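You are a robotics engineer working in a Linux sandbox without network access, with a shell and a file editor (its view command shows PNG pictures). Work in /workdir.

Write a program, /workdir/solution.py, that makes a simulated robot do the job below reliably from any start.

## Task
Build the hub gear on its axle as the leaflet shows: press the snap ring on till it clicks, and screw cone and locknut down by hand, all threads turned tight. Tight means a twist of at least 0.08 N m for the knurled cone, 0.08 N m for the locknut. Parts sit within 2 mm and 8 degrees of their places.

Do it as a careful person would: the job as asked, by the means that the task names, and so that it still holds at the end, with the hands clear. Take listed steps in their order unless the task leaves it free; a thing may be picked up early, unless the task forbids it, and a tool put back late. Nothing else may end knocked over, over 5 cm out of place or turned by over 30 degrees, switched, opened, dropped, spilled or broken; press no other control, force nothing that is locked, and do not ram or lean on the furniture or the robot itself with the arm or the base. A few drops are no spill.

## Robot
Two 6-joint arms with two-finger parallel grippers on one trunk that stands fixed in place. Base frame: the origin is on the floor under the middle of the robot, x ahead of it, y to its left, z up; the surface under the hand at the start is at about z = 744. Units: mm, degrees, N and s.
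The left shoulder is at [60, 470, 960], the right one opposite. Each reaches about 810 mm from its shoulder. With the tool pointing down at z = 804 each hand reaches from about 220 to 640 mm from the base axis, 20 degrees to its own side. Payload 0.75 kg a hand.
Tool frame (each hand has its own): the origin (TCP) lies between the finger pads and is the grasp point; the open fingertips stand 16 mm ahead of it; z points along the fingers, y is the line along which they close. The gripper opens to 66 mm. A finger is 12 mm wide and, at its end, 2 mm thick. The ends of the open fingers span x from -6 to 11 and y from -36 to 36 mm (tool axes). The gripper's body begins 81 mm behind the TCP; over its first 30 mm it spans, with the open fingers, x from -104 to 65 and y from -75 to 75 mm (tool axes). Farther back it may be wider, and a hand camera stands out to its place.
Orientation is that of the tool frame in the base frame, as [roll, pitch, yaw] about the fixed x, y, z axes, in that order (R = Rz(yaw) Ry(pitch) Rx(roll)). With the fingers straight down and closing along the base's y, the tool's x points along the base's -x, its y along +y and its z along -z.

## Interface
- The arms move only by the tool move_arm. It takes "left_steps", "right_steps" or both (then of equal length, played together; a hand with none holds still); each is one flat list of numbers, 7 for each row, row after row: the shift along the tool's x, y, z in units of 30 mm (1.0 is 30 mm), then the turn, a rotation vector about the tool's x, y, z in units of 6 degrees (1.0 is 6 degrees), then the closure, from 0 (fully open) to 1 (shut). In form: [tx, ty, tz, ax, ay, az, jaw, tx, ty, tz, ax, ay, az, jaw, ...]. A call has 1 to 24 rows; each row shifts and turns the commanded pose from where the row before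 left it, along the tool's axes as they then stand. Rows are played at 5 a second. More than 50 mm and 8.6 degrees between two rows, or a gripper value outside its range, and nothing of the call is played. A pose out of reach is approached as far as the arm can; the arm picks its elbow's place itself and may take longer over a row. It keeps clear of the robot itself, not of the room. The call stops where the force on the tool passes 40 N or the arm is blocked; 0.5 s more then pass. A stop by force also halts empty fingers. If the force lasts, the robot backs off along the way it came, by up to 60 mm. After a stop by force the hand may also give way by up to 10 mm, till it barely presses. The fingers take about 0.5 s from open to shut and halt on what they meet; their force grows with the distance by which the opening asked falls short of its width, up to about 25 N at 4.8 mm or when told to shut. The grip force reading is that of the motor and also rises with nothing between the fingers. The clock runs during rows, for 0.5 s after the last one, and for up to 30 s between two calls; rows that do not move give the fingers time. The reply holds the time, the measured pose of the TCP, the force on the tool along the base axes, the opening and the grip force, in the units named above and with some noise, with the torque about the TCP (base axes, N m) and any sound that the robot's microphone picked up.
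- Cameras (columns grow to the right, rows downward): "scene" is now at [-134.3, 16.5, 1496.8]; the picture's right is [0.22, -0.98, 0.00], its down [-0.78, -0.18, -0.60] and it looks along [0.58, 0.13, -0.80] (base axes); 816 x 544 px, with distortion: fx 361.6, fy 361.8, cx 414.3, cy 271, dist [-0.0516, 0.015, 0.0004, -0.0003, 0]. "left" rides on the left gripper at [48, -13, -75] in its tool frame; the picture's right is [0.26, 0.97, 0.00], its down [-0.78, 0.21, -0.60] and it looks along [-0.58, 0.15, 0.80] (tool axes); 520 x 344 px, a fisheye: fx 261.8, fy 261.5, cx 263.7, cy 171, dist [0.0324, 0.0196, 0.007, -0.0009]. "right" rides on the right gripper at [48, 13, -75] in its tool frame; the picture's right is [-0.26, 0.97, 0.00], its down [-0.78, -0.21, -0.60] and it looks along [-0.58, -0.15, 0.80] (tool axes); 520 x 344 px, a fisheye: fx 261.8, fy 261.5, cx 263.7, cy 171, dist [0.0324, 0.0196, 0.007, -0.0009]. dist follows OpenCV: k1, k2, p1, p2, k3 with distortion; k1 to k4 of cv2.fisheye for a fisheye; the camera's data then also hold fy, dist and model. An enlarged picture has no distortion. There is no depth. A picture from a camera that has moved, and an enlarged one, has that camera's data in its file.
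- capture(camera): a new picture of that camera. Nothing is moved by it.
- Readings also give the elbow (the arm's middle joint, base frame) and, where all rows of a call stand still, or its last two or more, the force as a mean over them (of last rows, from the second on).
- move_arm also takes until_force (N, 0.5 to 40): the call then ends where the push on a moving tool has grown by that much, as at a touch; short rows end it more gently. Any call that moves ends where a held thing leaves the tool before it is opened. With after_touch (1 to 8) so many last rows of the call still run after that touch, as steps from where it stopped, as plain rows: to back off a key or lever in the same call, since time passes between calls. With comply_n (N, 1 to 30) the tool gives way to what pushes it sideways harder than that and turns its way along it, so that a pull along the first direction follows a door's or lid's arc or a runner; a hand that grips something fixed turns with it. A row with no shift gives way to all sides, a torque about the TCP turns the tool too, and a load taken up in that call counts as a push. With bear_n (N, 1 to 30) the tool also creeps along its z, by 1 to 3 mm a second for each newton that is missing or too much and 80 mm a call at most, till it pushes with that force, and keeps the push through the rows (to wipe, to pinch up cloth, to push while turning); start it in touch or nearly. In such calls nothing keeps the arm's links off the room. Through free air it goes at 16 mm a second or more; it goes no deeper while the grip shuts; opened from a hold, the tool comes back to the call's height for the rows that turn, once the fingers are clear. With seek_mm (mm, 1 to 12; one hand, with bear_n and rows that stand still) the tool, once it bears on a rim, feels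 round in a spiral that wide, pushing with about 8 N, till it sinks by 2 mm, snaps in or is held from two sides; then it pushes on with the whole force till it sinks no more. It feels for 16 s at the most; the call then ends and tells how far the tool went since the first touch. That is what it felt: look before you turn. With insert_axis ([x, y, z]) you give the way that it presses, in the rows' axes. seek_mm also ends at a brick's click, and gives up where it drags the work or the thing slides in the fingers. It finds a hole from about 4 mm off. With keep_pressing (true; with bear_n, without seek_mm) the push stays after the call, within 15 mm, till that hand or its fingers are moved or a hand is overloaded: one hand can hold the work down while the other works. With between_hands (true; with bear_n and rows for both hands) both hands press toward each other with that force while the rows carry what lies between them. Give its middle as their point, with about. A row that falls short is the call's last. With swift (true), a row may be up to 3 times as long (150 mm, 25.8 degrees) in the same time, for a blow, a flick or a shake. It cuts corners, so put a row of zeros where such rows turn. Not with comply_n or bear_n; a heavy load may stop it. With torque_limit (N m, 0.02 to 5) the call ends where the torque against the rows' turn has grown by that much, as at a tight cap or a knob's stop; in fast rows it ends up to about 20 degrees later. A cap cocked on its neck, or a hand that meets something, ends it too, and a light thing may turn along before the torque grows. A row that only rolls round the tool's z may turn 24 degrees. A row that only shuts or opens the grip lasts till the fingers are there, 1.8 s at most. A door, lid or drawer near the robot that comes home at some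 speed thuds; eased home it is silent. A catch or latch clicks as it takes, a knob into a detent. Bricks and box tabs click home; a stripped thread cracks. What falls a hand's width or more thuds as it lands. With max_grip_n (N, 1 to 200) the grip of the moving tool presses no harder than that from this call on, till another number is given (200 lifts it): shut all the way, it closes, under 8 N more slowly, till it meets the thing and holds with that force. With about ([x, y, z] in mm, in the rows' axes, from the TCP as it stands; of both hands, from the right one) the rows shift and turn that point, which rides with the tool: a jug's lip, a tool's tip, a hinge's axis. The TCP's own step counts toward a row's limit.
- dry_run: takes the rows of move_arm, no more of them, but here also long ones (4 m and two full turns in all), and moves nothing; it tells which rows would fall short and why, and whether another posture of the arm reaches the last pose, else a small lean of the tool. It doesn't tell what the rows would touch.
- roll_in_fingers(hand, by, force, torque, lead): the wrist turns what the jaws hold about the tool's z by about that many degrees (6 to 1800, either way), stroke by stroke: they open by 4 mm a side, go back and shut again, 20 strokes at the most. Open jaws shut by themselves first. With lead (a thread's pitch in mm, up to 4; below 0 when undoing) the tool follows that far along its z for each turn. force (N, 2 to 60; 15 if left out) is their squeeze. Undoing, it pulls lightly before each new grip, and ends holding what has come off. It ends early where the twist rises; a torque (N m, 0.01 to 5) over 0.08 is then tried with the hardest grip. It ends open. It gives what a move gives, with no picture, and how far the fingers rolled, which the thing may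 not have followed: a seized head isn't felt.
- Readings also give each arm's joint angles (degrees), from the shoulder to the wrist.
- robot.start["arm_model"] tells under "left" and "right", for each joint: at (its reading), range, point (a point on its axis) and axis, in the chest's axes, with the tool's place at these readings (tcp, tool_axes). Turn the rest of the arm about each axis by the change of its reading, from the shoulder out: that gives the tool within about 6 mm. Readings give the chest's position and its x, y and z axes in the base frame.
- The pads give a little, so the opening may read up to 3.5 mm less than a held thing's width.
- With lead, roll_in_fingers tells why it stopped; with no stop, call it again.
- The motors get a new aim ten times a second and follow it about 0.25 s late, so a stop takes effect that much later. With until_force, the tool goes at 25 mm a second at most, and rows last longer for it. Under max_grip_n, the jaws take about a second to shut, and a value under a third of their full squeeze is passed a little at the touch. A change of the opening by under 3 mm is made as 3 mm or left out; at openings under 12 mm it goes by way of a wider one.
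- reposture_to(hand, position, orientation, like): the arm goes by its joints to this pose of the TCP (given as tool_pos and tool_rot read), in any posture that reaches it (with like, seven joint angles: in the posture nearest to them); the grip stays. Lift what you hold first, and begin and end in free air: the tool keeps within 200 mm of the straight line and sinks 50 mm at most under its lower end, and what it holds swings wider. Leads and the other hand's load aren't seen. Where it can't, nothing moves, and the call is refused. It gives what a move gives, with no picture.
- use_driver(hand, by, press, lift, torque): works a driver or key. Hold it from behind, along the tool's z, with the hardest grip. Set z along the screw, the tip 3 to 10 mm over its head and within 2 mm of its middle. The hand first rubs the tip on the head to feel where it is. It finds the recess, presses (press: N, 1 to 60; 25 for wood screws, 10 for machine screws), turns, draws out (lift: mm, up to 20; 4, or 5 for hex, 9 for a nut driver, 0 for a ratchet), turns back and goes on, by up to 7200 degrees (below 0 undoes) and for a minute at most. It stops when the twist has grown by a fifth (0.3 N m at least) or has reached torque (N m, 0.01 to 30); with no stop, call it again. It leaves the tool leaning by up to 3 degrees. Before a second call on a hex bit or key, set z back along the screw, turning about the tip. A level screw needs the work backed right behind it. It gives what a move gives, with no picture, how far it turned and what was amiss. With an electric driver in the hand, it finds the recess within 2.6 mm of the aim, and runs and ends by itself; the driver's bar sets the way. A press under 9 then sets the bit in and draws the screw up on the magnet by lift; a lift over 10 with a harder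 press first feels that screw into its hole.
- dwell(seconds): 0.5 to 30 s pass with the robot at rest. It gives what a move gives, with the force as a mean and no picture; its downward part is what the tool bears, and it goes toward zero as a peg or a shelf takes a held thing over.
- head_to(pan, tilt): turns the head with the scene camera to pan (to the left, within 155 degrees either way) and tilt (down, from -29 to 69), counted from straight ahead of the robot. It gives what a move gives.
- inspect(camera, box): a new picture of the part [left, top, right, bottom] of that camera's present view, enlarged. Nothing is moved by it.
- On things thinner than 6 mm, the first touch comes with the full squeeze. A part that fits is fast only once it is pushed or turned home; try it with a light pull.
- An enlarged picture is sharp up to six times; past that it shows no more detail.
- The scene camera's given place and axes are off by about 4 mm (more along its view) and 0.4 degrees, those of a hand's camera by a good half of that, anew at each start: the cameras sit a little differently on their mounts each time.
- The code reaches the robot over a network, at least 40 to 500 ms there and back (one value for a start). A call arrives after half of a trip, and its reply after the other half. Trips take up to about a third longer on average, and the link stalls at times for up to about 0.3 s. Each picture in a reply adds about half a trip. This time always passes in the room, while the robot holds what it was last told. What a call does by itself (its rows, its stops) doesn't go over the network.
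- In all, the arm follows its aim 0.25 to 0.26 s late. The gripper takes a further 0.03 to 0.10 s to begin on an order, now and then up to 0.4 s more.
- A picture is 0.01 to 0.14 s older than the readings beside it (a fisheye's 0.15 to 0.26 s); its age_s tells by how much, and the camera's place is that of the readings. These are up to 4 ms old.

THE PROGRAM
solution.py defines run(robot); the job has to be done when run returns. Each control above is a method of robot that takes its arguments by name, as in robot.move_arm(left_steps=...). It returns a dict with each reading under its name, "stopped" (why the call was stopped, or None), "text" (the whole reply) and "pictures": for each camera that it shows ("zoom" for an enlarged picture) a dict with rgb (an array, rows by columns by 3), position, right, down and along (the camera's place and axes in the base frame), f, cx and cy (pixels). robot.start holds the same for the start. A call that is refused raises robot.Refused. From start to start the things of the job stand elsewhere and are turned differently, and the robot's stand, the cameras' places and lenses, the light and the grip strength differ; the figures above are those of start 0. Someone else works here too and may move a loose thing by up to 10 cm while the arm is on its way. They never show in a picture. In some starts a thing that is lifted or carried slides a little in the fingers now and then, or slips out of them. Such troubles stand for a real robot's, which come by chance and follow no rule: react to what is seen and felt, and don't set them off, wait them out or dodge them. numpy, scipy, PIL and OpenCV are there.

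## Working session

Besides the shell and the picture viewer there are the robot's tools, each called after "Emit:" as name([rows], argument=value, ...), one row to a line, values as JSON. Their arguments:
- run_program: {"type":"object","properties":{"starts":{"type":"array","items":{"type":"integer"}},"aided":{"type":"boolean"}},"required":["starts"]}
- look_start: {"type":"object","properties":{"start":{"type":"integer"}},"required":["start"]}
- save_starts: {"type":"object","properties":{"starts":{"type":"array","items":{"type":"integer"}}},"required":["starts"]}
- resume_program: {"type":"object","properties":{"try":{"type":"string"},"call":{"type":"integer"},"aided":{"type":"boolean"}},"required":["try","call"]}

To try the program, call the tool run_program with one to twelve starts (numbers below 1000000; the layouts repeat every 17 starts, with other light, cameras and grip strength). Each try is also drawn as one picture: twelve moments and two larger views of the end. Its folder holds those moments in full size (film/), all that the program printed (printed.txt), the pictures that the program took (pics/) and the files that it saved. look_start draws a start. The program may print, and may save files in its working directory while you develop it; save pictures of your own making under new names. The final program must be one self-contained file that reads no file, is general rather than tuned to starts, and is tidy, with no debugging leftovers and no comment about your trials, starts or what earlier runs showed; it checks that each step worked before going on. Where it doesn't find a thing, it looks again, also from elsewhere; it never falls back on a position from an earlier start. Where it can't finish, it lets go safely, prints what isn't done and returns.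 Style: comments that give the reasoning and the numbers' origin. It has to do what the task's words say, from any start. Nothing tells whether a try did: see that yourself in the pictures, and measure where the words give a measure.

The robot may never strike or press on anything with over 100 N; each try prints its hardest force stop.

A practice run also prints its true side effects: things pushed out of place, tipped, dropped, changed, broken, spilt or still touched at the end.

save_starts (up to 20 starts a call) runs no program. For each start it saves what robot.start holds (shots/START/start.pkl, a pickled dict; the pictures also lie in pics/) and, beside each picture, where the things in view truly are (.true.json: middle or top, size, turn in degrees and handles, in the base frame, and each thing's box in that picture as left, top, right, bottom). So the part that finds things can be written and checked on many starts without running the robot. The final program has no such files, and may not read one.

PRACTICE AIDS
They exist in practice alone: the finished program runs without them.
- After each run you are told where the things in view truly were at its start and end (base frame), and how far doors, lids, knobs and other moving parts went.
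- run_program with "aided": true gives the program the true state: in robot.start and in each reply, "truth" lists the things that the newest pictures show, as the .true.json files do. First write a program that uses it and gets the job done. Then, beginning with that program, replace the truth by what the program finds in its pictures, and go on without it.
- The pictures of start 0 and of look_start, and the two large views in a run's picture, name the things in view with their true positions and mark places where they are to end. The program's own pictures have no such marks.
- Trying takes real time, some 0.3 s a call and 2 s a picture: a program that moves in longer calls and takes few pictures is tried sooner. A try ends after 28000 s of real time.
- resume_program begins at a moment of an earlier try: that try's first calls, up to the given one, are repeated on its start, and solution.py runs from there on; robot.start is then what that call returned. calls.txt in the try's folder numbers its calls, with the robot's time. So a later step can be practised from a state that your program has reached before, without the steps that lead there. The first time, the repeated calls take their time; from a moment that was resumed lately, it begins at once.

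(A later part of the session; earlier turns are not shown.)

```bash
cd /workdir; cat src/55_finding.py src/60_bench.py
```

```text
# ---------------------------------------------------------------------------------------------
# Finding things. Colour says where a thing might be; its edges decide whether it is there.
# ---------------------------------------------------------------------------------------------

# Log ratios red/green and green/blue, and log brightness, all relative to the mat, so that the
# light and the camera's cast drop out: mean and spread, measured on the kit.
TONES = {"mat": ((0, 0, -0.15), (0.06, 0.09, 0.35)), "steel": ((-0.2, -0.26, 0.3), (0.07, 0.09, 0.35)),
         "black": ((-0.19, -0.29, -1.1), (0.13, 0.17, 0.4)), "blue": ((-0.6, -0.65, -0.4), (0.2, 0.2, 0.5)),
         "brass": ((0, 0.6, 0), (0.12, 0.3, 0.45)), "bronze": ((0.35, 0.55, -0.25), (0.14, 0.3, 0.4))}


def level_grid(frame, xs, ys, z, step):
    x, y = np.meshgrid(np.arange(*xs, step), np.arange(*ys, step), indexing="ij")
    return apply(frame, np.stack([x, y, 0 * x + z], -1))


def tone_maps(view, axle):
    """For each tone, how likely each pixel of a wide view is to have it."""
    pixels = view.project(level_grid(axle, *MAT, 0, 4).reshape(-1, 3))
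    pixels = pixels[view.inside(pixels)]
    if len(pixels) < 50:
        return None
    rgb = cv2.GaussianBlur(view.rgb, (0, 0), 1.0) + 6
    colours = view.sample(pixels, rgb)
    brown = colours[(colours[:, 0] > 1.1 * colours[:, 1]) & (colours[:, 1] > 1.15 * colours[:, 2])]
    if len(brown) < 50:
        return None
    d = np.log(rgb / np.median(brown, 0))
    features = np.dstack([d[..., 0] - d[..., 1], d[..., 1] - d[..., 2], d.mean(2)])
    likes = {name: np.exp(-0.5 * (((features - mean) / scatter) ** 2).sum(2)).astype(np.float32)
             for name, (mean, scatter) in TONES.items()}
    total = sum(likes.values()) + 0.01
    return {name: like / total for name, like in likes.items()}


def find_axle(view):
    """The axle stand is the teal plate that has the bare axle on it and brown mat around it."""
    r, g, b = np.moveaxis(np.log(cv2.GaussianBlur(view.rgb, (0, 0), 1.5) + 6), 2, 0)
    _, _, stats, middles = cv2.connectedComponentsWithStats(((g - r > 0.2) & (b - r > 0.35)).astype(np.uint8))
    best = (0.45, None)
    for area, middle in zip(stats[1:, cv2.CC_STAT_AREA], middles[1:]):
        point = view.on_level(middle, TABLE)
        if not 600 < area / view.scale(point) ** 2 < 12000:
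            continue
        around = view.project([point + polar(65, a) for a in range(0, 360, 10)])
        red, green, _ = np.median(view.sample(around, view.rgb), 0)
        if red > 1.08 * green:
            T = slide(view, AXLE, [pose(point, rot_z(a)) for a in range(-40, 41, 4)], 25, shrink=1)
            T[:3, 3] = view.on_level(view.project(T[:3, 3]), TABLE)
            T = refine([(view, ())], AXLE, T, spread(10, 0.3, 4, 0.01), reaches=(3, 2, 2)).T
            score = agreement(view, AXLE, T)
            if score > best[0]:
                best = (score, pose(T[:3, 3], rot_z(yaw_of(T))))
    return best[1]


def resting_poses(kind, point, axle, doubt):
    """The ways in which a part can rest near a point: on the mat, on its peg, or leaning on a peg."""
    poses = [pose([point[0], point[1], axle[2, 3]])]
    for owner, x, y, radius, seat, _, _ in PEGS:
        peg = apply(axle, [x, y, 0])
        way = poses[0][:3, 3] - peg
        if owner is kind and norm(way) < doubt + 8 + 1.5 * seat:
            poses.append(pose(peg + seat * UP))
        if radius - doubt < norm(way) < radius + kind.radius + doubt and kind not in (PIN, PAWL_KIND):
            lean = min(math.atan2(seat, norm(way) - radius + kind.radius) / DEG, 25)
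            poses.append(turned(poses[0], lean * np.cross(UP, unit(way)), poses[0][:3, 3] + kind.radius * unit(way)))
    return poses


def can_rest(kind, T, axle):
    """A part that lies level is either centred on its peg or clear of all pegs."""
    on_peg, through_peg = False, False
    for owner, x, y, radius, seat, _, _ in PEGS:
        way = T[:3, 3] - apply(axle, [x, y, 0])
        on_peg |= owner is kind and norm(way[:2]) < 4
        through_peg |= norm(way[:2]) < radius + 0.4 * kind.radius
    return lean_of(T) > 4 or (on_peg if T[2, 3] > axle[2, 3] + 2.5 else not through_peg)


def yawed(kind, poses, step=1.5):
    """Each of the poses in so many yaws that the part's rim moves by about `step` mm between them."""
    count = max(4, round(kind.period * DEG * kind.radius / step)) if kind.period else 1
    return [T @ pose(rotation=rot_z(k * kind.period / count)) for T in poses for k in range(count)]


def twists(kind, T, span, step=0.6):
    """T in yaws up to a span to either side, the part's rim moving by `step` mm between them."""
    angle = step / kind.radius / DEG
    count = round(min(span, kind.period / 2) / angle)
    return [T @ pose(rotation=rot_z(k * angle)) for k in sorted(range(-count, count + 1), key=abs)]


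def lock_on(view, shape, guesses, reach, hiders, prior, place=None):
    """The pose of a shape in a close-up, first coarsely, then finely. The prior draws it toward the
    place where it is expected, or else toward the best guess."""
    T = slide(view, shape, guesses, reach, hiders, shrink=max(2, round(view.scale(guesses[0][:3, 3]) / 4)))
    expected = T if place is None else pose(place[:3, 3], T[:3, :3])
    return refine([(view, hiders)], shape, T, prior, expected, reaches=(7, 5, 4, 3, 2, 2)).T


def likeliest(view, shape, T, rivals, hiders):
    """T, unless a rival pose fits clearly better."""
    rival = max(rivals, key=lambda other: evidence(view, shape, other, hiders))
    return rival if evidence(view, shape, rival, hiders) > 1.15 * evidence(view, shape, T, hiders) + 4 else T


def by_lugs(view, kind, T, hiders):
    """The sprocket's 13 teeth look alike; only its lugs tell which is which."""
    turns = [T @ pose(rotation=rot_z(k * 360 / 13)) for k in range(13 if kind is SPROCKET else 1)]
    return max(turns, key=lambda T: evidence(view, kind.shape, T, hiders))


def ring_filter(inner, outer):
    """Responds with 1 to a ring of one tone whose hole and surroundings have other tones."""
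    r = np.hypot(*np.mgrid[-1:1:(2 * int(outer + 6) + 1) * 1j, -1:1:(2 * int(outer + 6) + 1) * 1j]) * int(outer + 6)
    ring, rest = (r >= inner) & (r <= outer), ((r > outer + 2.5) & (r < outer + 6)) | (r < inner - 3)
    return (ring / ring.sum() - rest / rest.sum()).astype(np.float32)


def spot(view, axle, kinds, hiders=()):
    """Candidates for parts of these kinds in a wide view, as (merit, kind, pose)."""
    tones, found = tone_maps(view, axle), []
    if tones is None:
        return found
    shrink = max(1, round(view.scale(view.on_level(view.size / 2, TABLE)) / 2.5))
    for kind in kinds:
        inner, outer, z = kind.face
        grid = level_grid(axle, *(np.add(span, (-50, 50)) for span in MAT), z + 3, 1.0)
        pixels = view.project(grid)
        # A glint can wash out a part's own tone; it is then at least unlike the mat.
        top = view.sample(pixels, np.maximum(tones[kind.tone], 0.4 * (1 - tones["mat"])))[..., 0] * view.inside(pixels, 0)
        response = cv2.filter2D(top, -1, ring_filter(inner, outer), borderType=cv2.BORDER_CONSTANT)
        response *= view.inside(pixels, 0.8 * outer * view.scale(axle[:3, 3]))
        for _ in range(12 if kind is PIN else kind.count + 3):
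            cell = np.unravel_index(response.argmax(), response.shape)
            colour = float(response[cell])
            if colour < 0.2:
                break
            cv2.circle(response, (int(cell[1]), int(cell[0])), int(outer + 4), 0, -1)
            T = locate(view, kind, view.on_level(pixels[cell], axle[2, 3] + z), axle, hiders, 5, shrink)
            found.append((agreement(view, kind.shape, T, hiders) + 0.4 * colour, kind, T))
    return found


def locate(view, kind, point, axle, hiders, doubt, shrink):
    """The best pose of a part that rests within `doubt` mm of a point."""
    best = (-1.0, pose(point))
    for rest in resting_poses(kind, point, axle, doubt):
        T = slide(view, kind.shape, yawed(kind, [rest], 2.5), doubt, hiders, shrink=shrink)
        T = slide(view, kind.shape, twists(kind, T, 1.3 / kind.radius / DEG), 1.5, hiders, shrink=shrink)
        T[:3, 3] = view.on_level(view.project(T[:3, 3]), rest[2, 3])
        flat = lean_of(rest) < 1
        T = refine([(view, hiders)], kind.shape, T, spread(3, 1 if flat else 4, 8, 0.5 if flat else 1),
                   reaches=np.array([3, 2, 1.5]) * shrink).T
        T = by_lugs(view, kind, T, hiders)
        score = agreement(view, kind.shape, T, hiders) - 0.2 * (not can_rest(kind, T, axle))
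        if score > best[0]:
            best = (score, T)
    return best[1]


def settled(kind, R, point, floor):
    """The pose of a part in an attitude, with its middle over a point, resting on a level."""
    T = pose(rotation=R)
    return shifted(T, np.append((point - kind.middle(T))[:2], floor - kind.lowest(T)))


def second_best(scores):
    """One picture can deceive, so of several views it takes two to show a thing."""
    return np.sort(scores, 0)[-min(len(scores), 2)]


def bar_contrast(view, hiders, grid, step, yaws):
    """For each yaw and each point of a level grid, how much bluer a pin's footprint is there than
    all that lies around it (a log ratio)."""
    pixels, free = view.project(grid), np.ones(grid.shape[:2], bool)
    for shape, place, grow in hiders:
        back = inverse(place)
        free &= ~shape.hides(apply(back, grid.reshape(-1, 3)), apply(back, view.camera[:3, 3]), grow).reshape(free.shape)
    blue = cv2.GaussianBlur(np.log(view.sample(pixels, view.rgb)[..., 2] + 10), (0, 0), 1.1 / step)
    contrasts = []
    for yaw in yaws:
        on, off = (np.array([np.roll(blue, (rot_z(yaw)[:2, :2] @ place / step).round().astype(int), (0, 1)) for place in places])
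                   for places in ([(u, 0) for u in (-7, -2.4, 2.4, 7)], [*rectangle(6, 5), (13, 0), (-13, 0)]))
        contrasts.append((on.mean(0) + on.min(0) - off.mean(0) - off.max(0)) / 2 * (free & view.inside(pixels)))
    return contrasts


def lying_pin(sights, point, floors, doubt, step=0.4):
    """A lying pin mirrors the lamps in stripes that mislead the edges, but it shows as a bar of a
    contrast of 0.6 to 0.9. Its end toward the robot counts as its top, the easier way to stand it up."""
    best, yaws = (0.0, pose(point)), np.arange(0, 180, 12 * step)
    for floor in floors:
        middle = np.append(point[:2], floor + PIN.radius)
        grid = level_grid(pose(middle), *[(-doubt - 15, doubt + 15)] * 2, 0, step)
        contrast = second_best([bar_contrast(*sight, grid, step, yaws) for sight in sights])
        contrast *= np.linalg.norm(grid - middle, axis=2) < doubt
        k, *cell = np.unravel_index(contrast.argmax(), contrast.shape)
        if contrast.max() > best[0]:
            way = min((shoulder - point for shoulder in SHOULDERS.values()), key=norm)
            yaw = yaws[k] + 90 * np.sign(polar(1, yaws[k]) @ way)
            best = (float(contrast.max()), settled(PIN, rot_z(yaw) @ ON_SIDE, grid[tuple(cell)], floor))
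    return best


def fallen_poses(view, hiders, kind, point, floors, doubt):
    """The likeliest poses of a part that has come down near a point: level, leaning any way, or toppled."""
    leans = [np.eye(3)] + [rot(lean * polar(1, a)) for lean in (13, 26, 39) for a in range(0, 360, 45)]
    shrink, found = max(2, round(view.scale(point) / 2.5)), []

    def fit(guesses, reach):
        T = slide(view, kind.shape, guesses, reach, hiders, shrink=shrink)
        T[:3, 3] = view.on_level(view.project(T[:3, 3]), guesses[0][2, 3])
        return refine([(view, hiders)], kind.shape, T, spread(3, 5, 8, 3), reaches=(10, 8, 6, 4, 3, 2)).T

    for floor in floors:
        # The larger parts are nearly round, so a few yaws find them; all are tried on the best poses.
        groups = [yawed(kind, [settled(kind, R, point, floor)], 2.5)[:6 if kind.radius > 9 else None] for R in leans]
        groups += [[settled(kind, rot_z(a) @ R, point, floor) for a in range(0, 360, 10)] for R in kind.falls]
        found += [fit(guesses, doubt) for guesses in groups]
    found.sort(key=lambda T: -evidence(view, kind.shape, T, hiders))
    return [by_lugs(view, kind, fit([T] + yawed(kind, [T], 1), 1), hiders) for T in found[:6]]


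def triangulate(sights, first, shape, T):
    """A pose that was seen in one view, moved along the line of sight to where the others see it."""
    ray = unit(T[:3, 3] - first.camera[:3, 3])
    poses = [slide(view, shape, [shifted(T, depth * ray) for depth in range(-14, 15, 2)], 1.5, hiders, shrink=3)
             for view, hiders in sights if view is not first]
    return [refine(sights, shape, other, spread(3, 8, 8), reaches=(10, 8, 6, 4, 3)).T for other in poses] or [T]


def support(view, hiders, shape, T):
    """The evidence for a pose, and its agreement if hidden edges count as matched by chance. Two
    views disagree by some tenths of a mm, so the pose may shift by that."""
    T = refine([(view, hiders)], shape, T, spread(0.5, 1, 1), reaches=(4, 3, 2)).T
    total = evidence(view, shape, T, hiders)
    return total, CHANCE + total / len(view.visible(shape, T)[0])


def locate_fallen(sights, kind, point, floors, doubt, fits=lambda T: True):
    """The best pose of a fallen part in one or more (view, hiders) pairs, among those that fit in
    where they are. Returns its evidence, its agreement (0 if there is none) and the pose."""
    found = []
    levels = np.linspace(min(floors) + 3, max(floors) - 3, int(np.ptp(floors) / 13) + 1) if len(floors) > 1 else floors
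    for first, hiders in sights[:2]:
        for guess in fallen_poses(first, hiders, kind, point, levels, doubt):
            for T in triangulate(sights, first, kind.shape, guess):
                totals, scores = zip(*(support(*sight, kind.shape, T) for sight in sights))
                found.append((sum(totals), second_best(scores), T))
    if kind is PIN:
        contrast, T = lying_pin(sights, point, floors, doubt)
        found.append((110 * contrast * len(sights), contrast - 0.05, T))  # a pin shows about 110 edge points
    return max((f for f in found if f[1] > 0.48 and kind.lowest(f[2]) > TABLE - 8 and fits(f[2])),
               key=lambda f: f[0], default=(0.0, 0.0, None))


def changes(view, before):
    """Which pixels differ between two pictures from the same place."""
    now, then = (np.log(cv2.GaussianBlur(v.rgb, (0, 0), 1.2) + 10) for v in (view, before))
    return np.abs(now - then - np.median(now - then, (0, 1))).max(2) > 0.2


def footprint(view, points):
    """The pixels that the hull of these points covers."""
    mask = np.zeros(view.size[::-1], np.uint8)
    return cv2.fillConvexPoly(mask, cv2.convexHull(view.project(points).round().astype(np.int32)), 1) > 0


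def strays(view, before, bench):
    """The places at which something has appeared that is neither mat nor a known thing, largest first."""
    tones = tone_maps(view, bench.axle)
    mask = changes(view, before) & (tones is not None and tones["mat"] < 0.5)
    things = [apply(part.T, part.kind.rims * [1.15, 1.15, 1.1]) for part in bench.known()]
    things += [apply(bench.axle, [[x, y, z] + polar(radius + 1, a) for a in range(0, 360, 30) for z in (0, max(seat, top))])
               for _, x, y, radius, seat, _, top in PEGS]
    for points in things:
        mask &= ~footprint(view, points)
    scale = view.scale(bench.axle[:3, 3])
    mask = cv2.morphologyEx(mask.astype(np.uint8), cv2.MORPH_CLOSE, np.ones((int(3 * scale) + 1,) * 2))
    boxes = sorted(cv2.connectedComponentsWithStats(mask)[2][1:], key=lambda box: -box[4])
    return [view.on_level([x + w / 2, y + h / 2], bench.axle[2, 3] + 4) for x, y, w, h, area in boxes if area > 25 * scale ** 2]


# ---------------------------------------------------------------------------------------------
# The bench as it is known, and the choice of grips that keep the hand clear of all that is on it.
# ---------------------------------------------------------------------------------------------

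TILTS = np.arange(-178, 180, 6)  # of the hand in the part's frame; the large ones are for toppled parts
MOST_LEAN = 51  # beyond this the hand's camera or its motor would meet the mat
PLATFORM = (180, 838)  # the front edge (x) and top (z) of the plate that the arms stand on
AXLE_POSTS = [(0, 0, 44, 5), (0, 0, 22.6, 24), (0, 0, 13.1, 25.5), (0, 0, 9.4, SUN_TOP), (0, 0, AXLE_RADIUS, AXLE_TOP)]


@cache
def hand_points(width):
    """Points on the outside of the hand at this opening (tool frame), from its outlines in pictures."""
    points = []
    levels = np.array([(-74, -22, 24, 8, 28), (-48, -26, 34, 6.6, 28), (-30, -18, 24, 4.4, 24), (0, -8, 13.4, 1.5, 10),
                       (16.2, -1.4, 8.7, 0, 1.6)])
    for z in (16.2, 14, 11, 8, 4, 0, -5, -10, -16, -23, -30, -39, -48, -60, -72):
        x0, x1, inner, outer = (np.interp(z, levels[:, 0], levels[:, k]) for k in range(1, 5))
        for y in (inner, outer):
            points += [(x, side * (width / 2 + y), z) for x in np.linspace(x0, x1, int((x1 - x0) / 6) + 3) for side in (-1, 1)]
    for xs, ys, z in (((-22, 22), (-77, 77), -75), ((37, 70), (-24, 24), -65), ((70, 70), (-24, 24), -90),
                      ((-110, -45), (-25, 25), -90), ((-110, -110), (-25, 25), -130)):
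        points += [(x, y, z) for x in np.arange(xs[0], xs[1] + 1, 11) for y in np.arange(ys[0], ys[1] + 1, 9.6)]
    return np.array(points)


def opening_for(width, gap=5.0):
    """Below 12 mm the jaws would go by way of a wider opening anyway."""
    return float(np.clip(width + 2 * gap, 14, OPENING))


def grip_pose(kind, grip, tilt):
    """The tool's pose in the part's frame. A tilted finger is put on with its lower corner, the
    more so on a thin part."""
    R = hand_rotation(grip.bearing, tilt, 0, grip.slope)
    corner = np.clip(tilt / 10, -2.5, 2.5) * (1.4 if kind.height < 4 else abs(tilt) < 30)
    return pose([*grip.point, kind.tip] - R @ (PADS + [corner, 0, 0]), R)


@cache
def grip_poses(kind):
    return np.array([[grip_pose(kind, grip, tilt) for tilt in TILTS] for grip in kind.grips])


class Part:
    def __init__(self, kind):
        self.kind, self.T, self.seat = kind, None, None  # no pose while it is held or lost

    @property
    def built(self):
        return self.seat is not None


class Bench:
    def __init__(self, axle):
        self.axle = axle
        self.parts = [Part(kind) for kind in KINDS for _ in range(kind.count)]

    def known(self, but=None):
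        return [p for p in self.parts if p.T is not None and p is not but]

    def family(self, part):
        """A part with all that is built onto it."""
        return [part] + [p for other in self.known() if other.built and other.seat.host is part for p in self.family(other)]

    def move(self, part, T):
        change = T @ inverse(part.T)
        for member in self.family(part):
            member.T = change @ member.T

    def hiders(self, view, point, radius, but=()):
        """The things that may stand between a camera and what lies within a radius of a point."""
        eye = view.camera[:3, 3]

        def near(middle, size):
            t = np.clip((middle - eye) @ (point - eye) / norm(point - eye) ** 2, 0, 1)
            return norm(eye + t * (point - eye) - middle) < size + radius

        things = [(p.kind.shape, p.T, 0.3) for p in self.known()
                  if p not in but and near(p.T[:3, 3], p.kind.radius + p.kind.height)]
        return things + [(AXLE, self.axle, 0.3)] * bool(near(apply(self.axle, [0, 0, 50]), 75))

    def posts(self, but=None):
        rows = [(*apply(self.axle, [x, y, 0])[:2], r, self.axle[2, 3] + top) for x, y, r, top in AXLE_POSTS]
        for _, x, y, radius, seat, stub, top in PEGS:
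            at = apply(self.axle, [x, y, 0])
            rows += [(*at[:2], radius, at[2] + seat), (*at[:2], stub, at[2] + top)]
        for p in self.known(but):
            slope, rise = math.sin(lean_of(p.T) * DEG), abs(p.T[2, 2])
            for x, y, r, top in p.kind.posts:
                at = apply(p.T, [x, y, top / 2])
                rows.append((*at[:2], r + top / 2 * slope + 1.5 * (not p.built), at[2] + top / 2 * rise + r * slope))
        return np.array(rows)

    def clearance(self, points, but=None):
        """For each set of points, its least distance from anything. Grazing a top does less harm than
        running into a side, and heights are known well, so a mm above a top counts as three."""
        points = np.asarray(points, np.float32)
        local = (points - self.axle[:3, 3]) @ self.axle[:3, :3]
        x, y, z = np.moveaxis(local, -1, 0)
        least = 2 * z + 1
        least = np.minimum(least, (165 + 0.55 * z - x) / 1.15)  # the leaflets lean back by 30 degrees
        least = np.minimum(least, np.maximum(y - MAT[1][0] + 30, z - 25))  # the other kit, to the right
        least = np.minimum(least, np.maximum(points[..., 0] - PLATFORM[0], points[..., 2] - PLATFORM[1]))
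        low, high = points.reshape(-1, 3).min(0) - 10, points.reshape(-1, 3).max(0) + 10
        for px, py, r, top in self.posts(but):
            if low[0] - r < px < high[0] + r and low[1] - r < py < high[1] + r and top > low[2]:
                near = points[..., 2] < top + 5
                p = points[near]
                least[near] = np.minimum(least[near], np.maximum(np.hypot(p[:, 0] - px, p[:, 1] - py) - r, 2 * (p[:, 2] - top) + 1))
        return least.min(-1)

    def inside(self, kind, T):
        """Whether a part at T would lie in the room that a known thing takes up."""
        points = apply(T, kind.shape.edges(1e4 * UP)[0])
        return any(shape.holds(apply(inverse(place), points)).mean() > 0.2 or
                   shape is kind.shape and norm((place - T)[:3, 3]) < 4 for shape, place in
                   [(AXLE, self.axle)] + [(p.kind.shape, p.T) for p in self.known()])

    def over_axle(self, tools):
        """For tool poses, whether the axle would reach into the wrist or the gripper's motor."""
        axle = apply(self.axle, [[0, 0, z] for z in range(60, int(AXLE_TOP) + 9, 8)])
        x, y, z = np.moveaxis((axle - tools[..., None, :3, 3]) @ tools[..., :3, :3], -1, 0)
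        return ((z < -90) & (np.abs(y) < 40) & (x < 60) & (x > np.where(z < -140, -55, -118))).any(-1)

    def grip_costs(self, arms, part, T, rise=40.0, lifts=(0, 2.5), gap=5.0, care=1.0):
        """How bad each (arm, grip, tilt) is for a part that stands at T, and by how much the hand
        has to stay higher for it. The hand has to be able to rise straight up from there."""
        kind = part.kind
        tools = shifted(T, max(0, self.axle[2, 3] - kind.lowest(T)) * UP) @ grip_poses(kind)
        lean = np.arccos(np.clip(-tools[..., 2, 2], -1, 1)) / DEG
        risen = tools + pose([0, 0, rise]) - np.eye(4)
        rooms = np.array([np.minimum(arm.room(tools), arm.room(risen)) for arm in arms])
        cost, lift = np.full(tools.shape[:2], np.inf), np.zeros(tools.shape[:2])
        widths = np.array([grip.width for grip in kind.grips])[:, None]
        # The fingers close about level, or they would wring the part.
        slopes = np.abs(np.arcsin(tools[..., 2, 1]) / DEG) - np.array([abs(grip.slope) for grip in kind.grips])[:, None]
        for width in np.unique(widths):
            use = (rooms.max(0) > 0) & (widths == width) & (lean < MOST_LEAN) & (slopes < 25) & ~self.over_axle(tools)
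            if not use.any():
                continue
            hand = np.vstack([hand_points(width), hand_points(opening_for(width, gap))[:140]])
            cloud = hand @ np.swapaxes(tools[use][:, :3, :3], 1, 2) + tools[use][:, None, :3, 3]
            for height in lifts:
                clear = self.clearance(cloud + height * UP, part)
                new = np.where(clear > 1, 5 / np.clip(clear, 1, 10) + 0.25 * height, np.inf)
                lift[use] = np.where(new < cost[use], height, lift[use])
                cost[use] = np.minimum(new, cost[use])
        # The axle should not stand between the camera and the part.
        sight, to_axle = (tools @ pose([48, 0, -75]))[..., :2, 3] - T[:2, 3], self.axle[:2, 3] - T[:2, 3]
        along = np.clip((sight @ to_axle) / (sight ** 2).sum(-1), 0, 0.6)[..., None]
        hidden = (np.linalg.norm(along * sight - to_axle, axis=-1) < 11) & (norm(to_axle) > 11)
        # A stretched arm lands less precisely: to 0.3 mm at an elbow angle of 70, to 1 mm at 35.
        stretch = np.array([np.nan_to_num(75 - joints(arm.side, tools)[..., 2]).clip(0) / 30 for arm in arms])
        cost = cost + 8 / (np.clip(rooms, 0, 30) + 3) + (lean / 31) ** 2 + 8 * np.abs(tools[..., 2, 1])
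        # A toppled part tends to squirt out of a sloping grip, so that is its last resort.
        cost = cost + 20 * (lean_of(T) > 45) * np.array([grip.slope != 0 for grip in kind.grips])[:, None]
        return np.where(rooms > 0, cost + care * (stretch ** 2 + hidden) / 2, np.inf), lift

    def free_spots(self, part):
        """Places on the mat where a part can be laid, each with the room around it."""
        spots = level_grid(self.axle, *(np.add(span, (1, -1) * np.array(part.kind.radius + 6)) for span in MAT), 0, 7)
        spots, posts = spots.reshape(-1, 3), self.posts(part)
        gaps = (np.linalg.norm(spots[:, None, :2] - posts[:, :2], axis=2) - posts[:, 2]).min(1) - part.kind.radius
        return [(spot, gap) for spot, gap in zip(spots, gaps) if gap > 4]
```

```bash
cd /workdir; cat src/70_survey.py src/75_planning.py
```

```text
# ---------------------------------------------------------------------------------------------
# Moving about and keeping track of the parts.
# ---------------------------------------------------------------------------------------------

CRUISE = TABLE + AXLE_TOP + 22  # nothing that the hand has or holds travels lower than this


class Cell:
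    """The robot at the bench: it travels, looks, and knows where the parts are."""

    def __init__(self, robot):
        self.robot = robot
        self.arms = [Arm(robot, side) for side in SHOULDERS]
        self.bench = self.scene = self.scene_fix = None
        self.first_views = []  # the head's pictures of the untouched bench, to tell later what has changed
        self.refuted = []  # (kind, place) where a close look found no such part

    def start(self):
        for arm in self.arms:
            arm.jump(arm.rest_pose)
        calibration = Calibration(self.arms, self.seek_axle())
        for arm in self.arms:
            self.bench = Bench(calibration.axle)
            seen = 0
            for k, T in enumerate(calibration.viewpoints(arm)):
                self.travel(arm, T, rest=4)
                if sum(a is arm for a, _ in calibration.fingers) < 1 + (k > 2):
                    calibration.see_fingers(arm)
                seen += calibration.see_stand(arm)
                calibration.solve()
            if seen < 4:
                raise Trouble(f"the {arm.side} hand's camera does not make out the axle stand")
            print(arm.side, arm.errors, calibration.axle[:3, 3], np.abs(calibration.left).max())  #dbg
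            self.park(arm)
        self.bench = Bench(calibration.axle)
        self.stands = [(a.side, q, T) for a, q, T in calibration.stands], [(a.side, T) for a, T in calibration.fingers]  #dbg
        self.align_head()
        self.survey()

    def face(self, point):
        way = point - self.robot.start["pictures"]["scene"]["position"]
        reply = self.robot.head_to(pan=heading(way), tilt=min(69, heading([norm(way[:2]), -way[2]])))
        self.scene = reply["pictures"].get("scene") or self.robot.capture(camera="scene")["pictures"]["scene"]
        self.scene_fix = np.eye(4)

    def scene_view(self, points):
        box = box_around(self.scene, self.scene_fix @ camera_pose(self.scene), points, 2)
        picture = self.robot.inspect(camera="scene", box=box)["pictures"]["zoom"]
        return View(picture, self.scene_fix @ camera_pose(picture))

    def seek_axle(self):
        """Look over all of the bench that the arms can reach, the middle first."""
        for y in (0, 300, -300):
            self.face(np.array([450, y, TABLE]))
            axle = find_axle(self.scene_view([[450 + a, y + b, TABLE] for a, b in rectangle(260, 310)]))
            if axle is not None:
                self.face(axle[:3, 3])
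                return axle
        raise Trouble("the axle stand was not found")

    def raised(self, arm, T, height=CRUISE):
        """The pose over T with all of the hand above a height. Where that is too far off, the hand
        leans outward."""
        points = arm.outline(OPENING)
        out = unit((T[:3, 3] - SHOULDERS[arm.side]) * [1, 1, 0])
        least = min(28, np.nan_to_num(joints(arm.side, T)[2], nan=28) - 0.1)
        for lean in range(0, 60, 2):
            high = turned(T, lean * np.cross(out, UP), apply(T, PADS))
            high = shifted(high, max(0, height - apply(high, points)[:, 2].min()) * UP)
            if joints(arm.side, high)[2] > least:
                return high
        raise Trouble("a pose is out of reach")

    def ascent(self, arm, T):
        """Joint readings from a pose up to cruising height."""
        lowest = apply(T, arm.outline(OPENING))[:, 2].min()
        heights = np.linspace(lowest, CRUISE, max(int((CRUISE - lowest) / 20), 0) + 2)
        return [arm.readings_for(self.raised(arm, T, height)) for height in heights]

    def travel(self, arm, goal, opening=None, rest=2):
        """Up to cruising height, across by the joints, and straight down."""
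        path, down = self.ascent(arm, arm.wanted)[1:], self.ascent(arm, goal)[::-1]
        start, end = path[-1], down[0]
        length = norm(arm.true_pose(start)[:3, 3] - arm.true_pose(end)[:3, 3])
        count = int(max((np.abs(end - start) / [4, 4, 4, 8, 8, 8]).max(), length / 35)) + 1
        across = [arm.readings_for(self.raised(arm, arm.true_pose(start + (end - start) * k / count)))
                  for k in range(count + 1)]
        if opening and self.bench.clearance(apply(arm.wanted, hand_points(opening))) < 7:
            arm.go(path, rest=0)  # there is no room to open the fingers down here
            path = []
        # The arm cuts corners, so it pauses at both.
        arm.go(path + across + down, opening, rest)
        if arm.astray():
            arm.jump(goal)

    def park(self, arm):
        if norm(arm.tool[:3, 3] - arm.rest_pose[:3, 3]) > 30:
            self.travel(arm, arm.rest_pose, rest=0)

    def take(self, arm):
        """Clear the space for this arm."""
        for other in self.arms:
            if other is not arm:
                self.park(other)

    def forget(self, part, why):
        self.refuted.append((part.kind, part.kind.middle(part.T)))
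        part.T = None
        raise Trouble(why)

    def distrust(self, kind, T):
        """A find has to fit the better, the more often one in that place has come to nothing."""
        return 0.1 * sum(k is kind and norm(place - kind.middle(T)) < 8 for k, place in self.refuted)

    def taken(self, kind, T):
        return any(norm((p.kind.middle(p.T) - kind.middle(T))[:2]) < 0.8 * (p.kind.radius + kind.radius)
                   for p in self.bench.known())

    def note(self, found):
        """Give the best of the candidates to the parts whose places are not known. Pins and pawls come
        last, since a corner of a larger part can look like one."""
        for merit, kind, T in sorted(found, key=lambda f: (f[1] in (PIN, PAWL_KIND), -f[0])):
            lost = [p for p in self.bench.parts if p.kind is kind and p.T is None]
            on_stand = np.abs(apply(inverse(self.bench.axle), kind.middle(T))[:2]).max() < 32
            merit -= self.distrust(kind, T)
            if lost and merit > {PIN: 0.88, PLANET: 0.68}.get(kind, 0.82) and not self.taken(kind, T) and not on_stand:
                lost[0].T = T
                print(f'   found {kind.name} {merit:.2f}', apply(inverse(self.bench.axle), T[:3, 3]), round(yaw_of(T)), round(lean_of(T)))  #dbg

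    def missing(self):
        return [kind for kind in KINDS if any(p.kind is kind and p.T is None for p in self.bench.parts)]

    def align_head(self):
        """Correct the head camera's given pose, so that it sees the axle where the hands do."""
        axle = self.bench.axle
        view = self.scene_view(apply(axle, [[x, y, z] for x, y in rectangle(50, 50) for z in (0, 110)]))
        T = slide(view, AXLE, [axle], 25, shrink=1)
        T = refine([(view, ())], AXLE, T, spread(8, 0.3, 0.6, 5), axle, reaches=(3, 2, 2)).T
        self.scene_fix = axle @ inverse(T)

    def standing(self):
        return [(AXLE, self.bench.axle, 0.5)] + [(p.kind.shape, p.T, 0.5) for p in self.bench.known()]

    def visit(self, point, distance, tried=()):
        """Bring a hand's camera to where it has a clear view of a point, some 45 degrees from the
        places that have been tried. Returns that arm, or None if the point is too far off."""
        best = (np.inf, None, None)
        for arm, tilt, roll, more in product(self.arms, range(-20, 45, 10), range(-135, 136, 45), (0, 40, 80)):
            R = hand_rotation(heading(point - SHOULDERS[arm.side]), tilt, roll)
            T = viewpoint(arm, R, point, distance + more)
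            eye = (T @ arm.mount())[:3, 3]
            cost = 1 - unit(eye - point)[2] + more / 100 + abs(roll) / 1000 + 1 / max(arm.room(T), 0.1)
            cost += sum(5 * max(unit(eye - point) @ unit(other - point) - 0.7, 0) for other in tried)
            if arm.room(T) > 2 and cost < best[0] and self.bench.clearance(apply(T, hand_points(OPENING))) > 15:
                cost += 2 * any(shape.hides(apply(inverse(place), [point + 8 * unit(eye - point)]),
                                            apply(inverse(place), eye), 3)[0] for shape, place, _ in self.standing())
                best = (cost, arm, T) if cost < best[0] and not self.bench.over_axle(T) else best
        if best[1] is not None:
            self.take(best[1])
            self.travel(best[1], best[2], OPENING)
        return best[1]

    def examine(self, point, floors, doubt, looks=2):
        """Look from several sides for a missing part, in any attitude, on these levels around a point."""
        bench, sights, found = self.bench, [], []
        size = doubt + max(math.hypot(kind.radius, kind.height / 2) for kind in self.missing())
        for _ in range(looks):
            arm = self.visit(point, 120 + size / 2, [view.camera[:3, 3] for view, _ in sights])
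            view = arm and arm.look(point, size)
            if view is not None:
                sights.append((view, bench.hiders(view, point, size) + [arm.fingers(1)]))
                dump('examine', arm, view, self.missing()[0], pose(point), sights[-1][1], (floors, doubt, [k.name for k in self.missing()]))  #dbg
        for kind in self.missing() if sights else ():
            # What is wide enough to go over the axle can also stay hanging on it.
            hangs = [bench.axle[2, 3] + AXLE_TOP - 8] * (looks > 2 and kind.radius > 9.5)
            found.append((*locate_fallen(sights, kind, point, [*floors, *hangs], doubt, lambda T: not bench.inside(kind, T)), kind))
        print('   examine', point, [(k.name, round(e), round(s, 2), round(lean_of(T)), k.middle(T).round()) for e, s, T, k in found if s])  #dbg
        for view, hiders in sights: show('examine', view, [(k.shape, T, hiders) for e, s, T, k in found if s])  #dbg
        for _, score, T, kind in sorted(found, key=lambda f: -f[0]):
            if score and score - self.distrust(kind, T) > 0.48:
                next(p for p in bench.parts if p.kind is kind and p.T is None).T = T
                return

    def sweep(self):
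        """Go over the mat and its borders with the hands' cameras, for what the head does not see.
        Returns the places where something may lie that has toppled, the likeliest first."""
        bench, hints = self.bench, []
        for x, y in product((-160, -20, 110), (0, 140, -140)):
            point = apply(bench.axle, [x, y, 0])
            arm = self.missing() and self.visit(point, 270)
            view = arm and arm.look([point + polar(130, a) for a in range(0, 360, 45)], 1)
            if view:
                hiders = self.standing() + [arm.fingers(2)]
                found = spot(view, bench.axle, self.missing(), hiders)
                self.note(found)
                if PIN in self.missing():
                    contrast, T = lying_pin([(view, hiders)], point, [point[2]], 140, 1.0)
                    found.append((2 * contrast, PIN, T))
                hints += [(merit, kind.middle(T)) for merit, kind, T in found if merit > 0.55 and not self.taken(kind, T)]
                show('search', view, [(p.kind.shape, p.T) for p in bench.known()])  #dbg
        return [place for _, place in sorted(hints, key=lambda hint: -hint[0])[:8]]

    def survey(self):
        """Find the parts that are missing or have moved: first from the head, then with the hands."""
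        bench, floor = self.bench, self.bench.axle[2, 3]
        for arm in self.arms:
            self.park(arm)
        boxes = [(x - 20, y, 122, 142) for x, y in rectangle(85, 105)] + [(-20, 0, 300, 450)]
        views = [self.scene_view(apply(bench.axle, [[x + a, y + b, 5] for a, b in rectangle(*half)])) for x, y, *half in boxes]
        pairs, self.first_views = list(zip(views, self.first_views)), self.first_views or views
        places = []
        for view, before in pairs[:4]:
            changed = changes(view, before)
            for part in bench.known():
                patch = changed[footprint(view, apply(part.T, part.kind.rims))]
                if not part.built and patch.size > 40 and patch.mean() > 0.25:
                    places.append(part.kind.middle(part.T))
                    part.T = None
        lost = [p for p in bench.parts if p.T is None]
        print('   lost', [p.kind.name for p in lost])  #dbg
        self.note([found for view in views[:4] for found in spot(view, bench.axle, self.missing(), self.standing())])
        # What has moved may have fallen, so the head's guess only tells where to look.
        for part in lost:
            if pairs and part.T is not None:
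                places.insert(0, part.kind.middle(part.T))
                part.T = None
        for view, before in pairs: show('change', View(dict(rgb=view.rgb * (0.5 + 0.5 * changes(view, before)[..., None]), f=1, cx=0, cy=0), np.eye(4)))  #dbg
        examined = []

        def search(places):
            for place in places:
                near = examined + [p.kind.middle(p.T) for p in lost if p.T is not None]
                if self.missing() and all(norm((place - other)[:2]) > 11 for other in near) and place[2] < floor + 30:
                    examined.append(place)
                    self.examine(place, floor + np.array([-4, 0, 4]), 14)  # the table, the mat, or a peg

        search(places)
        # The hub is a likely place, as parts are held over it the longest.
        top = max([floor + 30] + [p.T[2, 3] + p.kind.height for p in bench.known() if p.built])
        if pairs and self.missing():
            self.examine(apply(bench.axle, [0, 0, top - floor]), np.arange(top, top - 22, -2), 32, 3)
        search([place for view, before in pairs for place in strays(view, before, bench)[:4]])
        search(self.sweep())
        print('   missing', [k.name for k in self.missing()])  #dbg


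# ---------------------------------------------------------------------------------------------
# Choosing which hand takes which part, and how.
# ---------------------------------------------------------------------------------------------

RELAY = 3.0  # the cost of laying a part down on its way, to take it anew


class Seat:
    """Where a part belongs: its pose in the frame of its host (None: the axle), the height over
    that at which it meets something to slide onto, and from how high it may be let go."""

    def __init__(self, host, local, mouth=0.0, drop=0.0):
        self.host, self.local, self.mouth, self.drop = host, local, mouth, drop
        self.costs = self.lifts = None


class Plan:
    def __init__(self, cost, arm, part, grip, tilt, seat=None, turn=0.0, lift=0.0):
        self.cost, self.arm, self.part, self.grip, self.tilt = cost, arm, part, grip, tilt
        self.seat, self.turn, self.lift = seat, turn, lift

    @property
    def hold(self):
        return grip_pose(self.part.kind, self.grip, self.tilt)

    @property
    def tool(self):
        return self.part.T @ self.hold


class Planner(Cell):
    def seat_pose(self, seat):
        return (self.bench.axle if seat.host is None else seat.host.T) @ seat.local

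    def rate_seat(self, part, seat):
        lifts = np.linspace(0, seat.drop, math.ceil(seat.drop / 1.5) + 1)
        seat.costs, seat.lifts = self.bench.grip_costs(self.arms, part, self.seat_pose(seat), seat.mouth + RUN_UP,
                                                       lifts, 3, 2.5 if seat.mouth else 1)
        if part.kind is PAWL_KIND:
            seat.costs[:, 6:] = seat.costs[:, [0, 1, 0, 1]]
            seat.costs[:, 2 if seat.mouth else 10:] = np.inf
        return seat.costs.min()

    def match(self, part, costs, seat):
        """The best way to take a part, whose grips have these costs, straight to a seat."""
        kind, best = part.kind, Plan(np.inf, None, part, None, None)
        for turn in range(0, 360, kind.turn):
            shift = round(turn / 360 * len(kind.grips))
            total = costs + np.roll(seat.costs, -shift, 1)
            a, g, t = np.unravel_index(total.argmin(), total.shape)
            if total[a, g, t] < best.cost:
                best = Plan(total[a, g, t], self.arms[a], part, kind.grips[g], TILTS[t], seat, turn,
                            seat.lifts[(g + shift) % len(kind.grips), t])
        return best

    def stopovers(self, part, arms, toppled=False):
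        """A few roomy places on the mat that these arms reach well, as seats. A toppled part may
        also be laid on its side there, to face a way from which it can be stood up, or be stood
        up not quite: it rights itself from half of the lean at which it would fall."""
        def badness(spot):
            return 40 / min(spot[1], 30) + sum(max(norm((spot[0] - SHOULDERS[a.side])[:2]) - 470, 0) / 40 for a in arms)

        kind, chosen = part.kind, []
        for point, _ in sorted(self.bench.free_spots(part), key=badness):
            if len(chosen) < 3 + 2 * toppled and all(norm(point - other) > 30 + 20 * toppled for other in chosen):
                chosen.append(point)
        attitudes = [rot_z(yaw) for yaw in range(0, kind.turn, 30 if kind is PAWL_KIND else 360 if kind is SNAP_RING else 60)]
        if toppled and kind is PAWL_KIND:
            attitudes += [R @ rot([lean, 0, 0]) for R in attitudes for lean in (-10, 10)]
        attitudes += [rot_z(yaw) @ R for R in kind.falls if toppled and R is not ON_HEAD for yaw in range(0, 360, 45)]
        seats = [Seat(None, inverse(self.bench.axle) @ settled(kind, R, point, point[2]), drop=2.0)
                 for point in chosen for R in attitudes]
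        return [seat for seat in seats if self.rate_seat(part, seat) < np.inf]

    def relay(self, part, costs, seat):
        """The first move of the easiest way to a seat over up to three stopovers, with the cost of all of it."""
        ends = [self.arms[c.min((1, 2)).argmin()] for c in (costs, seat.costs)]
        stops, onward = self.stopovers(part, ends, lean_of(part.T) > 45), copy(seat)
        for _ in range(3):
            rests = [self.match(part, stop.costs, onward).cost for stop in stops]
            onward.costs = np.min([seat.costs] + [stop.costs + rest for stop, rest in zip(stops, rests)], 0)
        firsts = [self.match(part, costs, stop) for stop in stops]
        return min([(np.inf, None)] + [(first.cost + rest, first) for first, rest in zip(firsts, rests)], key=lambda f: f[0])

    def make_room(self, part):
        """The move that takes away a neighbour which keeps the hands from a part, or None."""
        others = [p for p in self.bench.known(part) if not p.built]
        for other in sorted(others, key=lambda p: norm((p.T - part.T)[:3, 3]) - p.kind.radius)[:4]:
            place, other.T = other.T, None
            helps = self.bench.grip_costs(self.arms, part, part.T)[0].min() < np.inf
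            other.T = place
            costs = self.bench.grip_costs(self.arms, other, place)[0]
            if helps and costs.min() < np.inf:
                stops = self.stopovers(other, [self.arms[costs.min((1, 2)).argmin()]])
                plans = [self.match(other, costs, stop) for stop in stops]
                if plans:
                    return min(plans, key=lambda plan: plan.cost)
        return None

    def choose(self, parts, seats):
        """The next move: the easiest one of the best pairing of parts and seats. Where no one grip
        suits both ends, the move goes to a stopover on the mat."""
        picks = {part: self.bench.grip_costs(self.arms, part, part.T)[0] for part in parts}
        plans = {(part, seat): self.match(part, picks[part], seat) for part in parts for seat in seats}

        def cost(pair):
            # A part that lies on the hub is in the way of the others, so it goes first.
            urgent = pair[0].T[2, 3] > TABLE + 25
            return min(plans[pair].cost, picks[pair[0]].min() + pair[1].costs.min() + RELAY, 100) - 50 * urgent

        pairings = [list(zip(order, others)) for order in permutations(parts) for others in permutations(seats)]
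        part, seat = min(min(pairings, key=lambda pairs: sum(map(cost, pairs))), key=cost)
        best = plans[part, seat]
        print('  choose', part.kind.name, f'direct {best.cost:.1f} pick {picks[part].min():.1f} seat {seat.costs.min():.1f} lean {lean_of(part.T):.0f}')  #dbg
        if picks[part].min() == np.inf:
            best = self.make_room(part) or best
        elif picks[part].min() + seat.costs.min() + RELAY < best.cost:
            total, first = self.relay(part, picks[part], seat)
            best = first if total < best.cost else best
        if best.cost == np.inf:
            self.forget(part, f"no hand can take the {part.kind.name} to its place")
        return best
```

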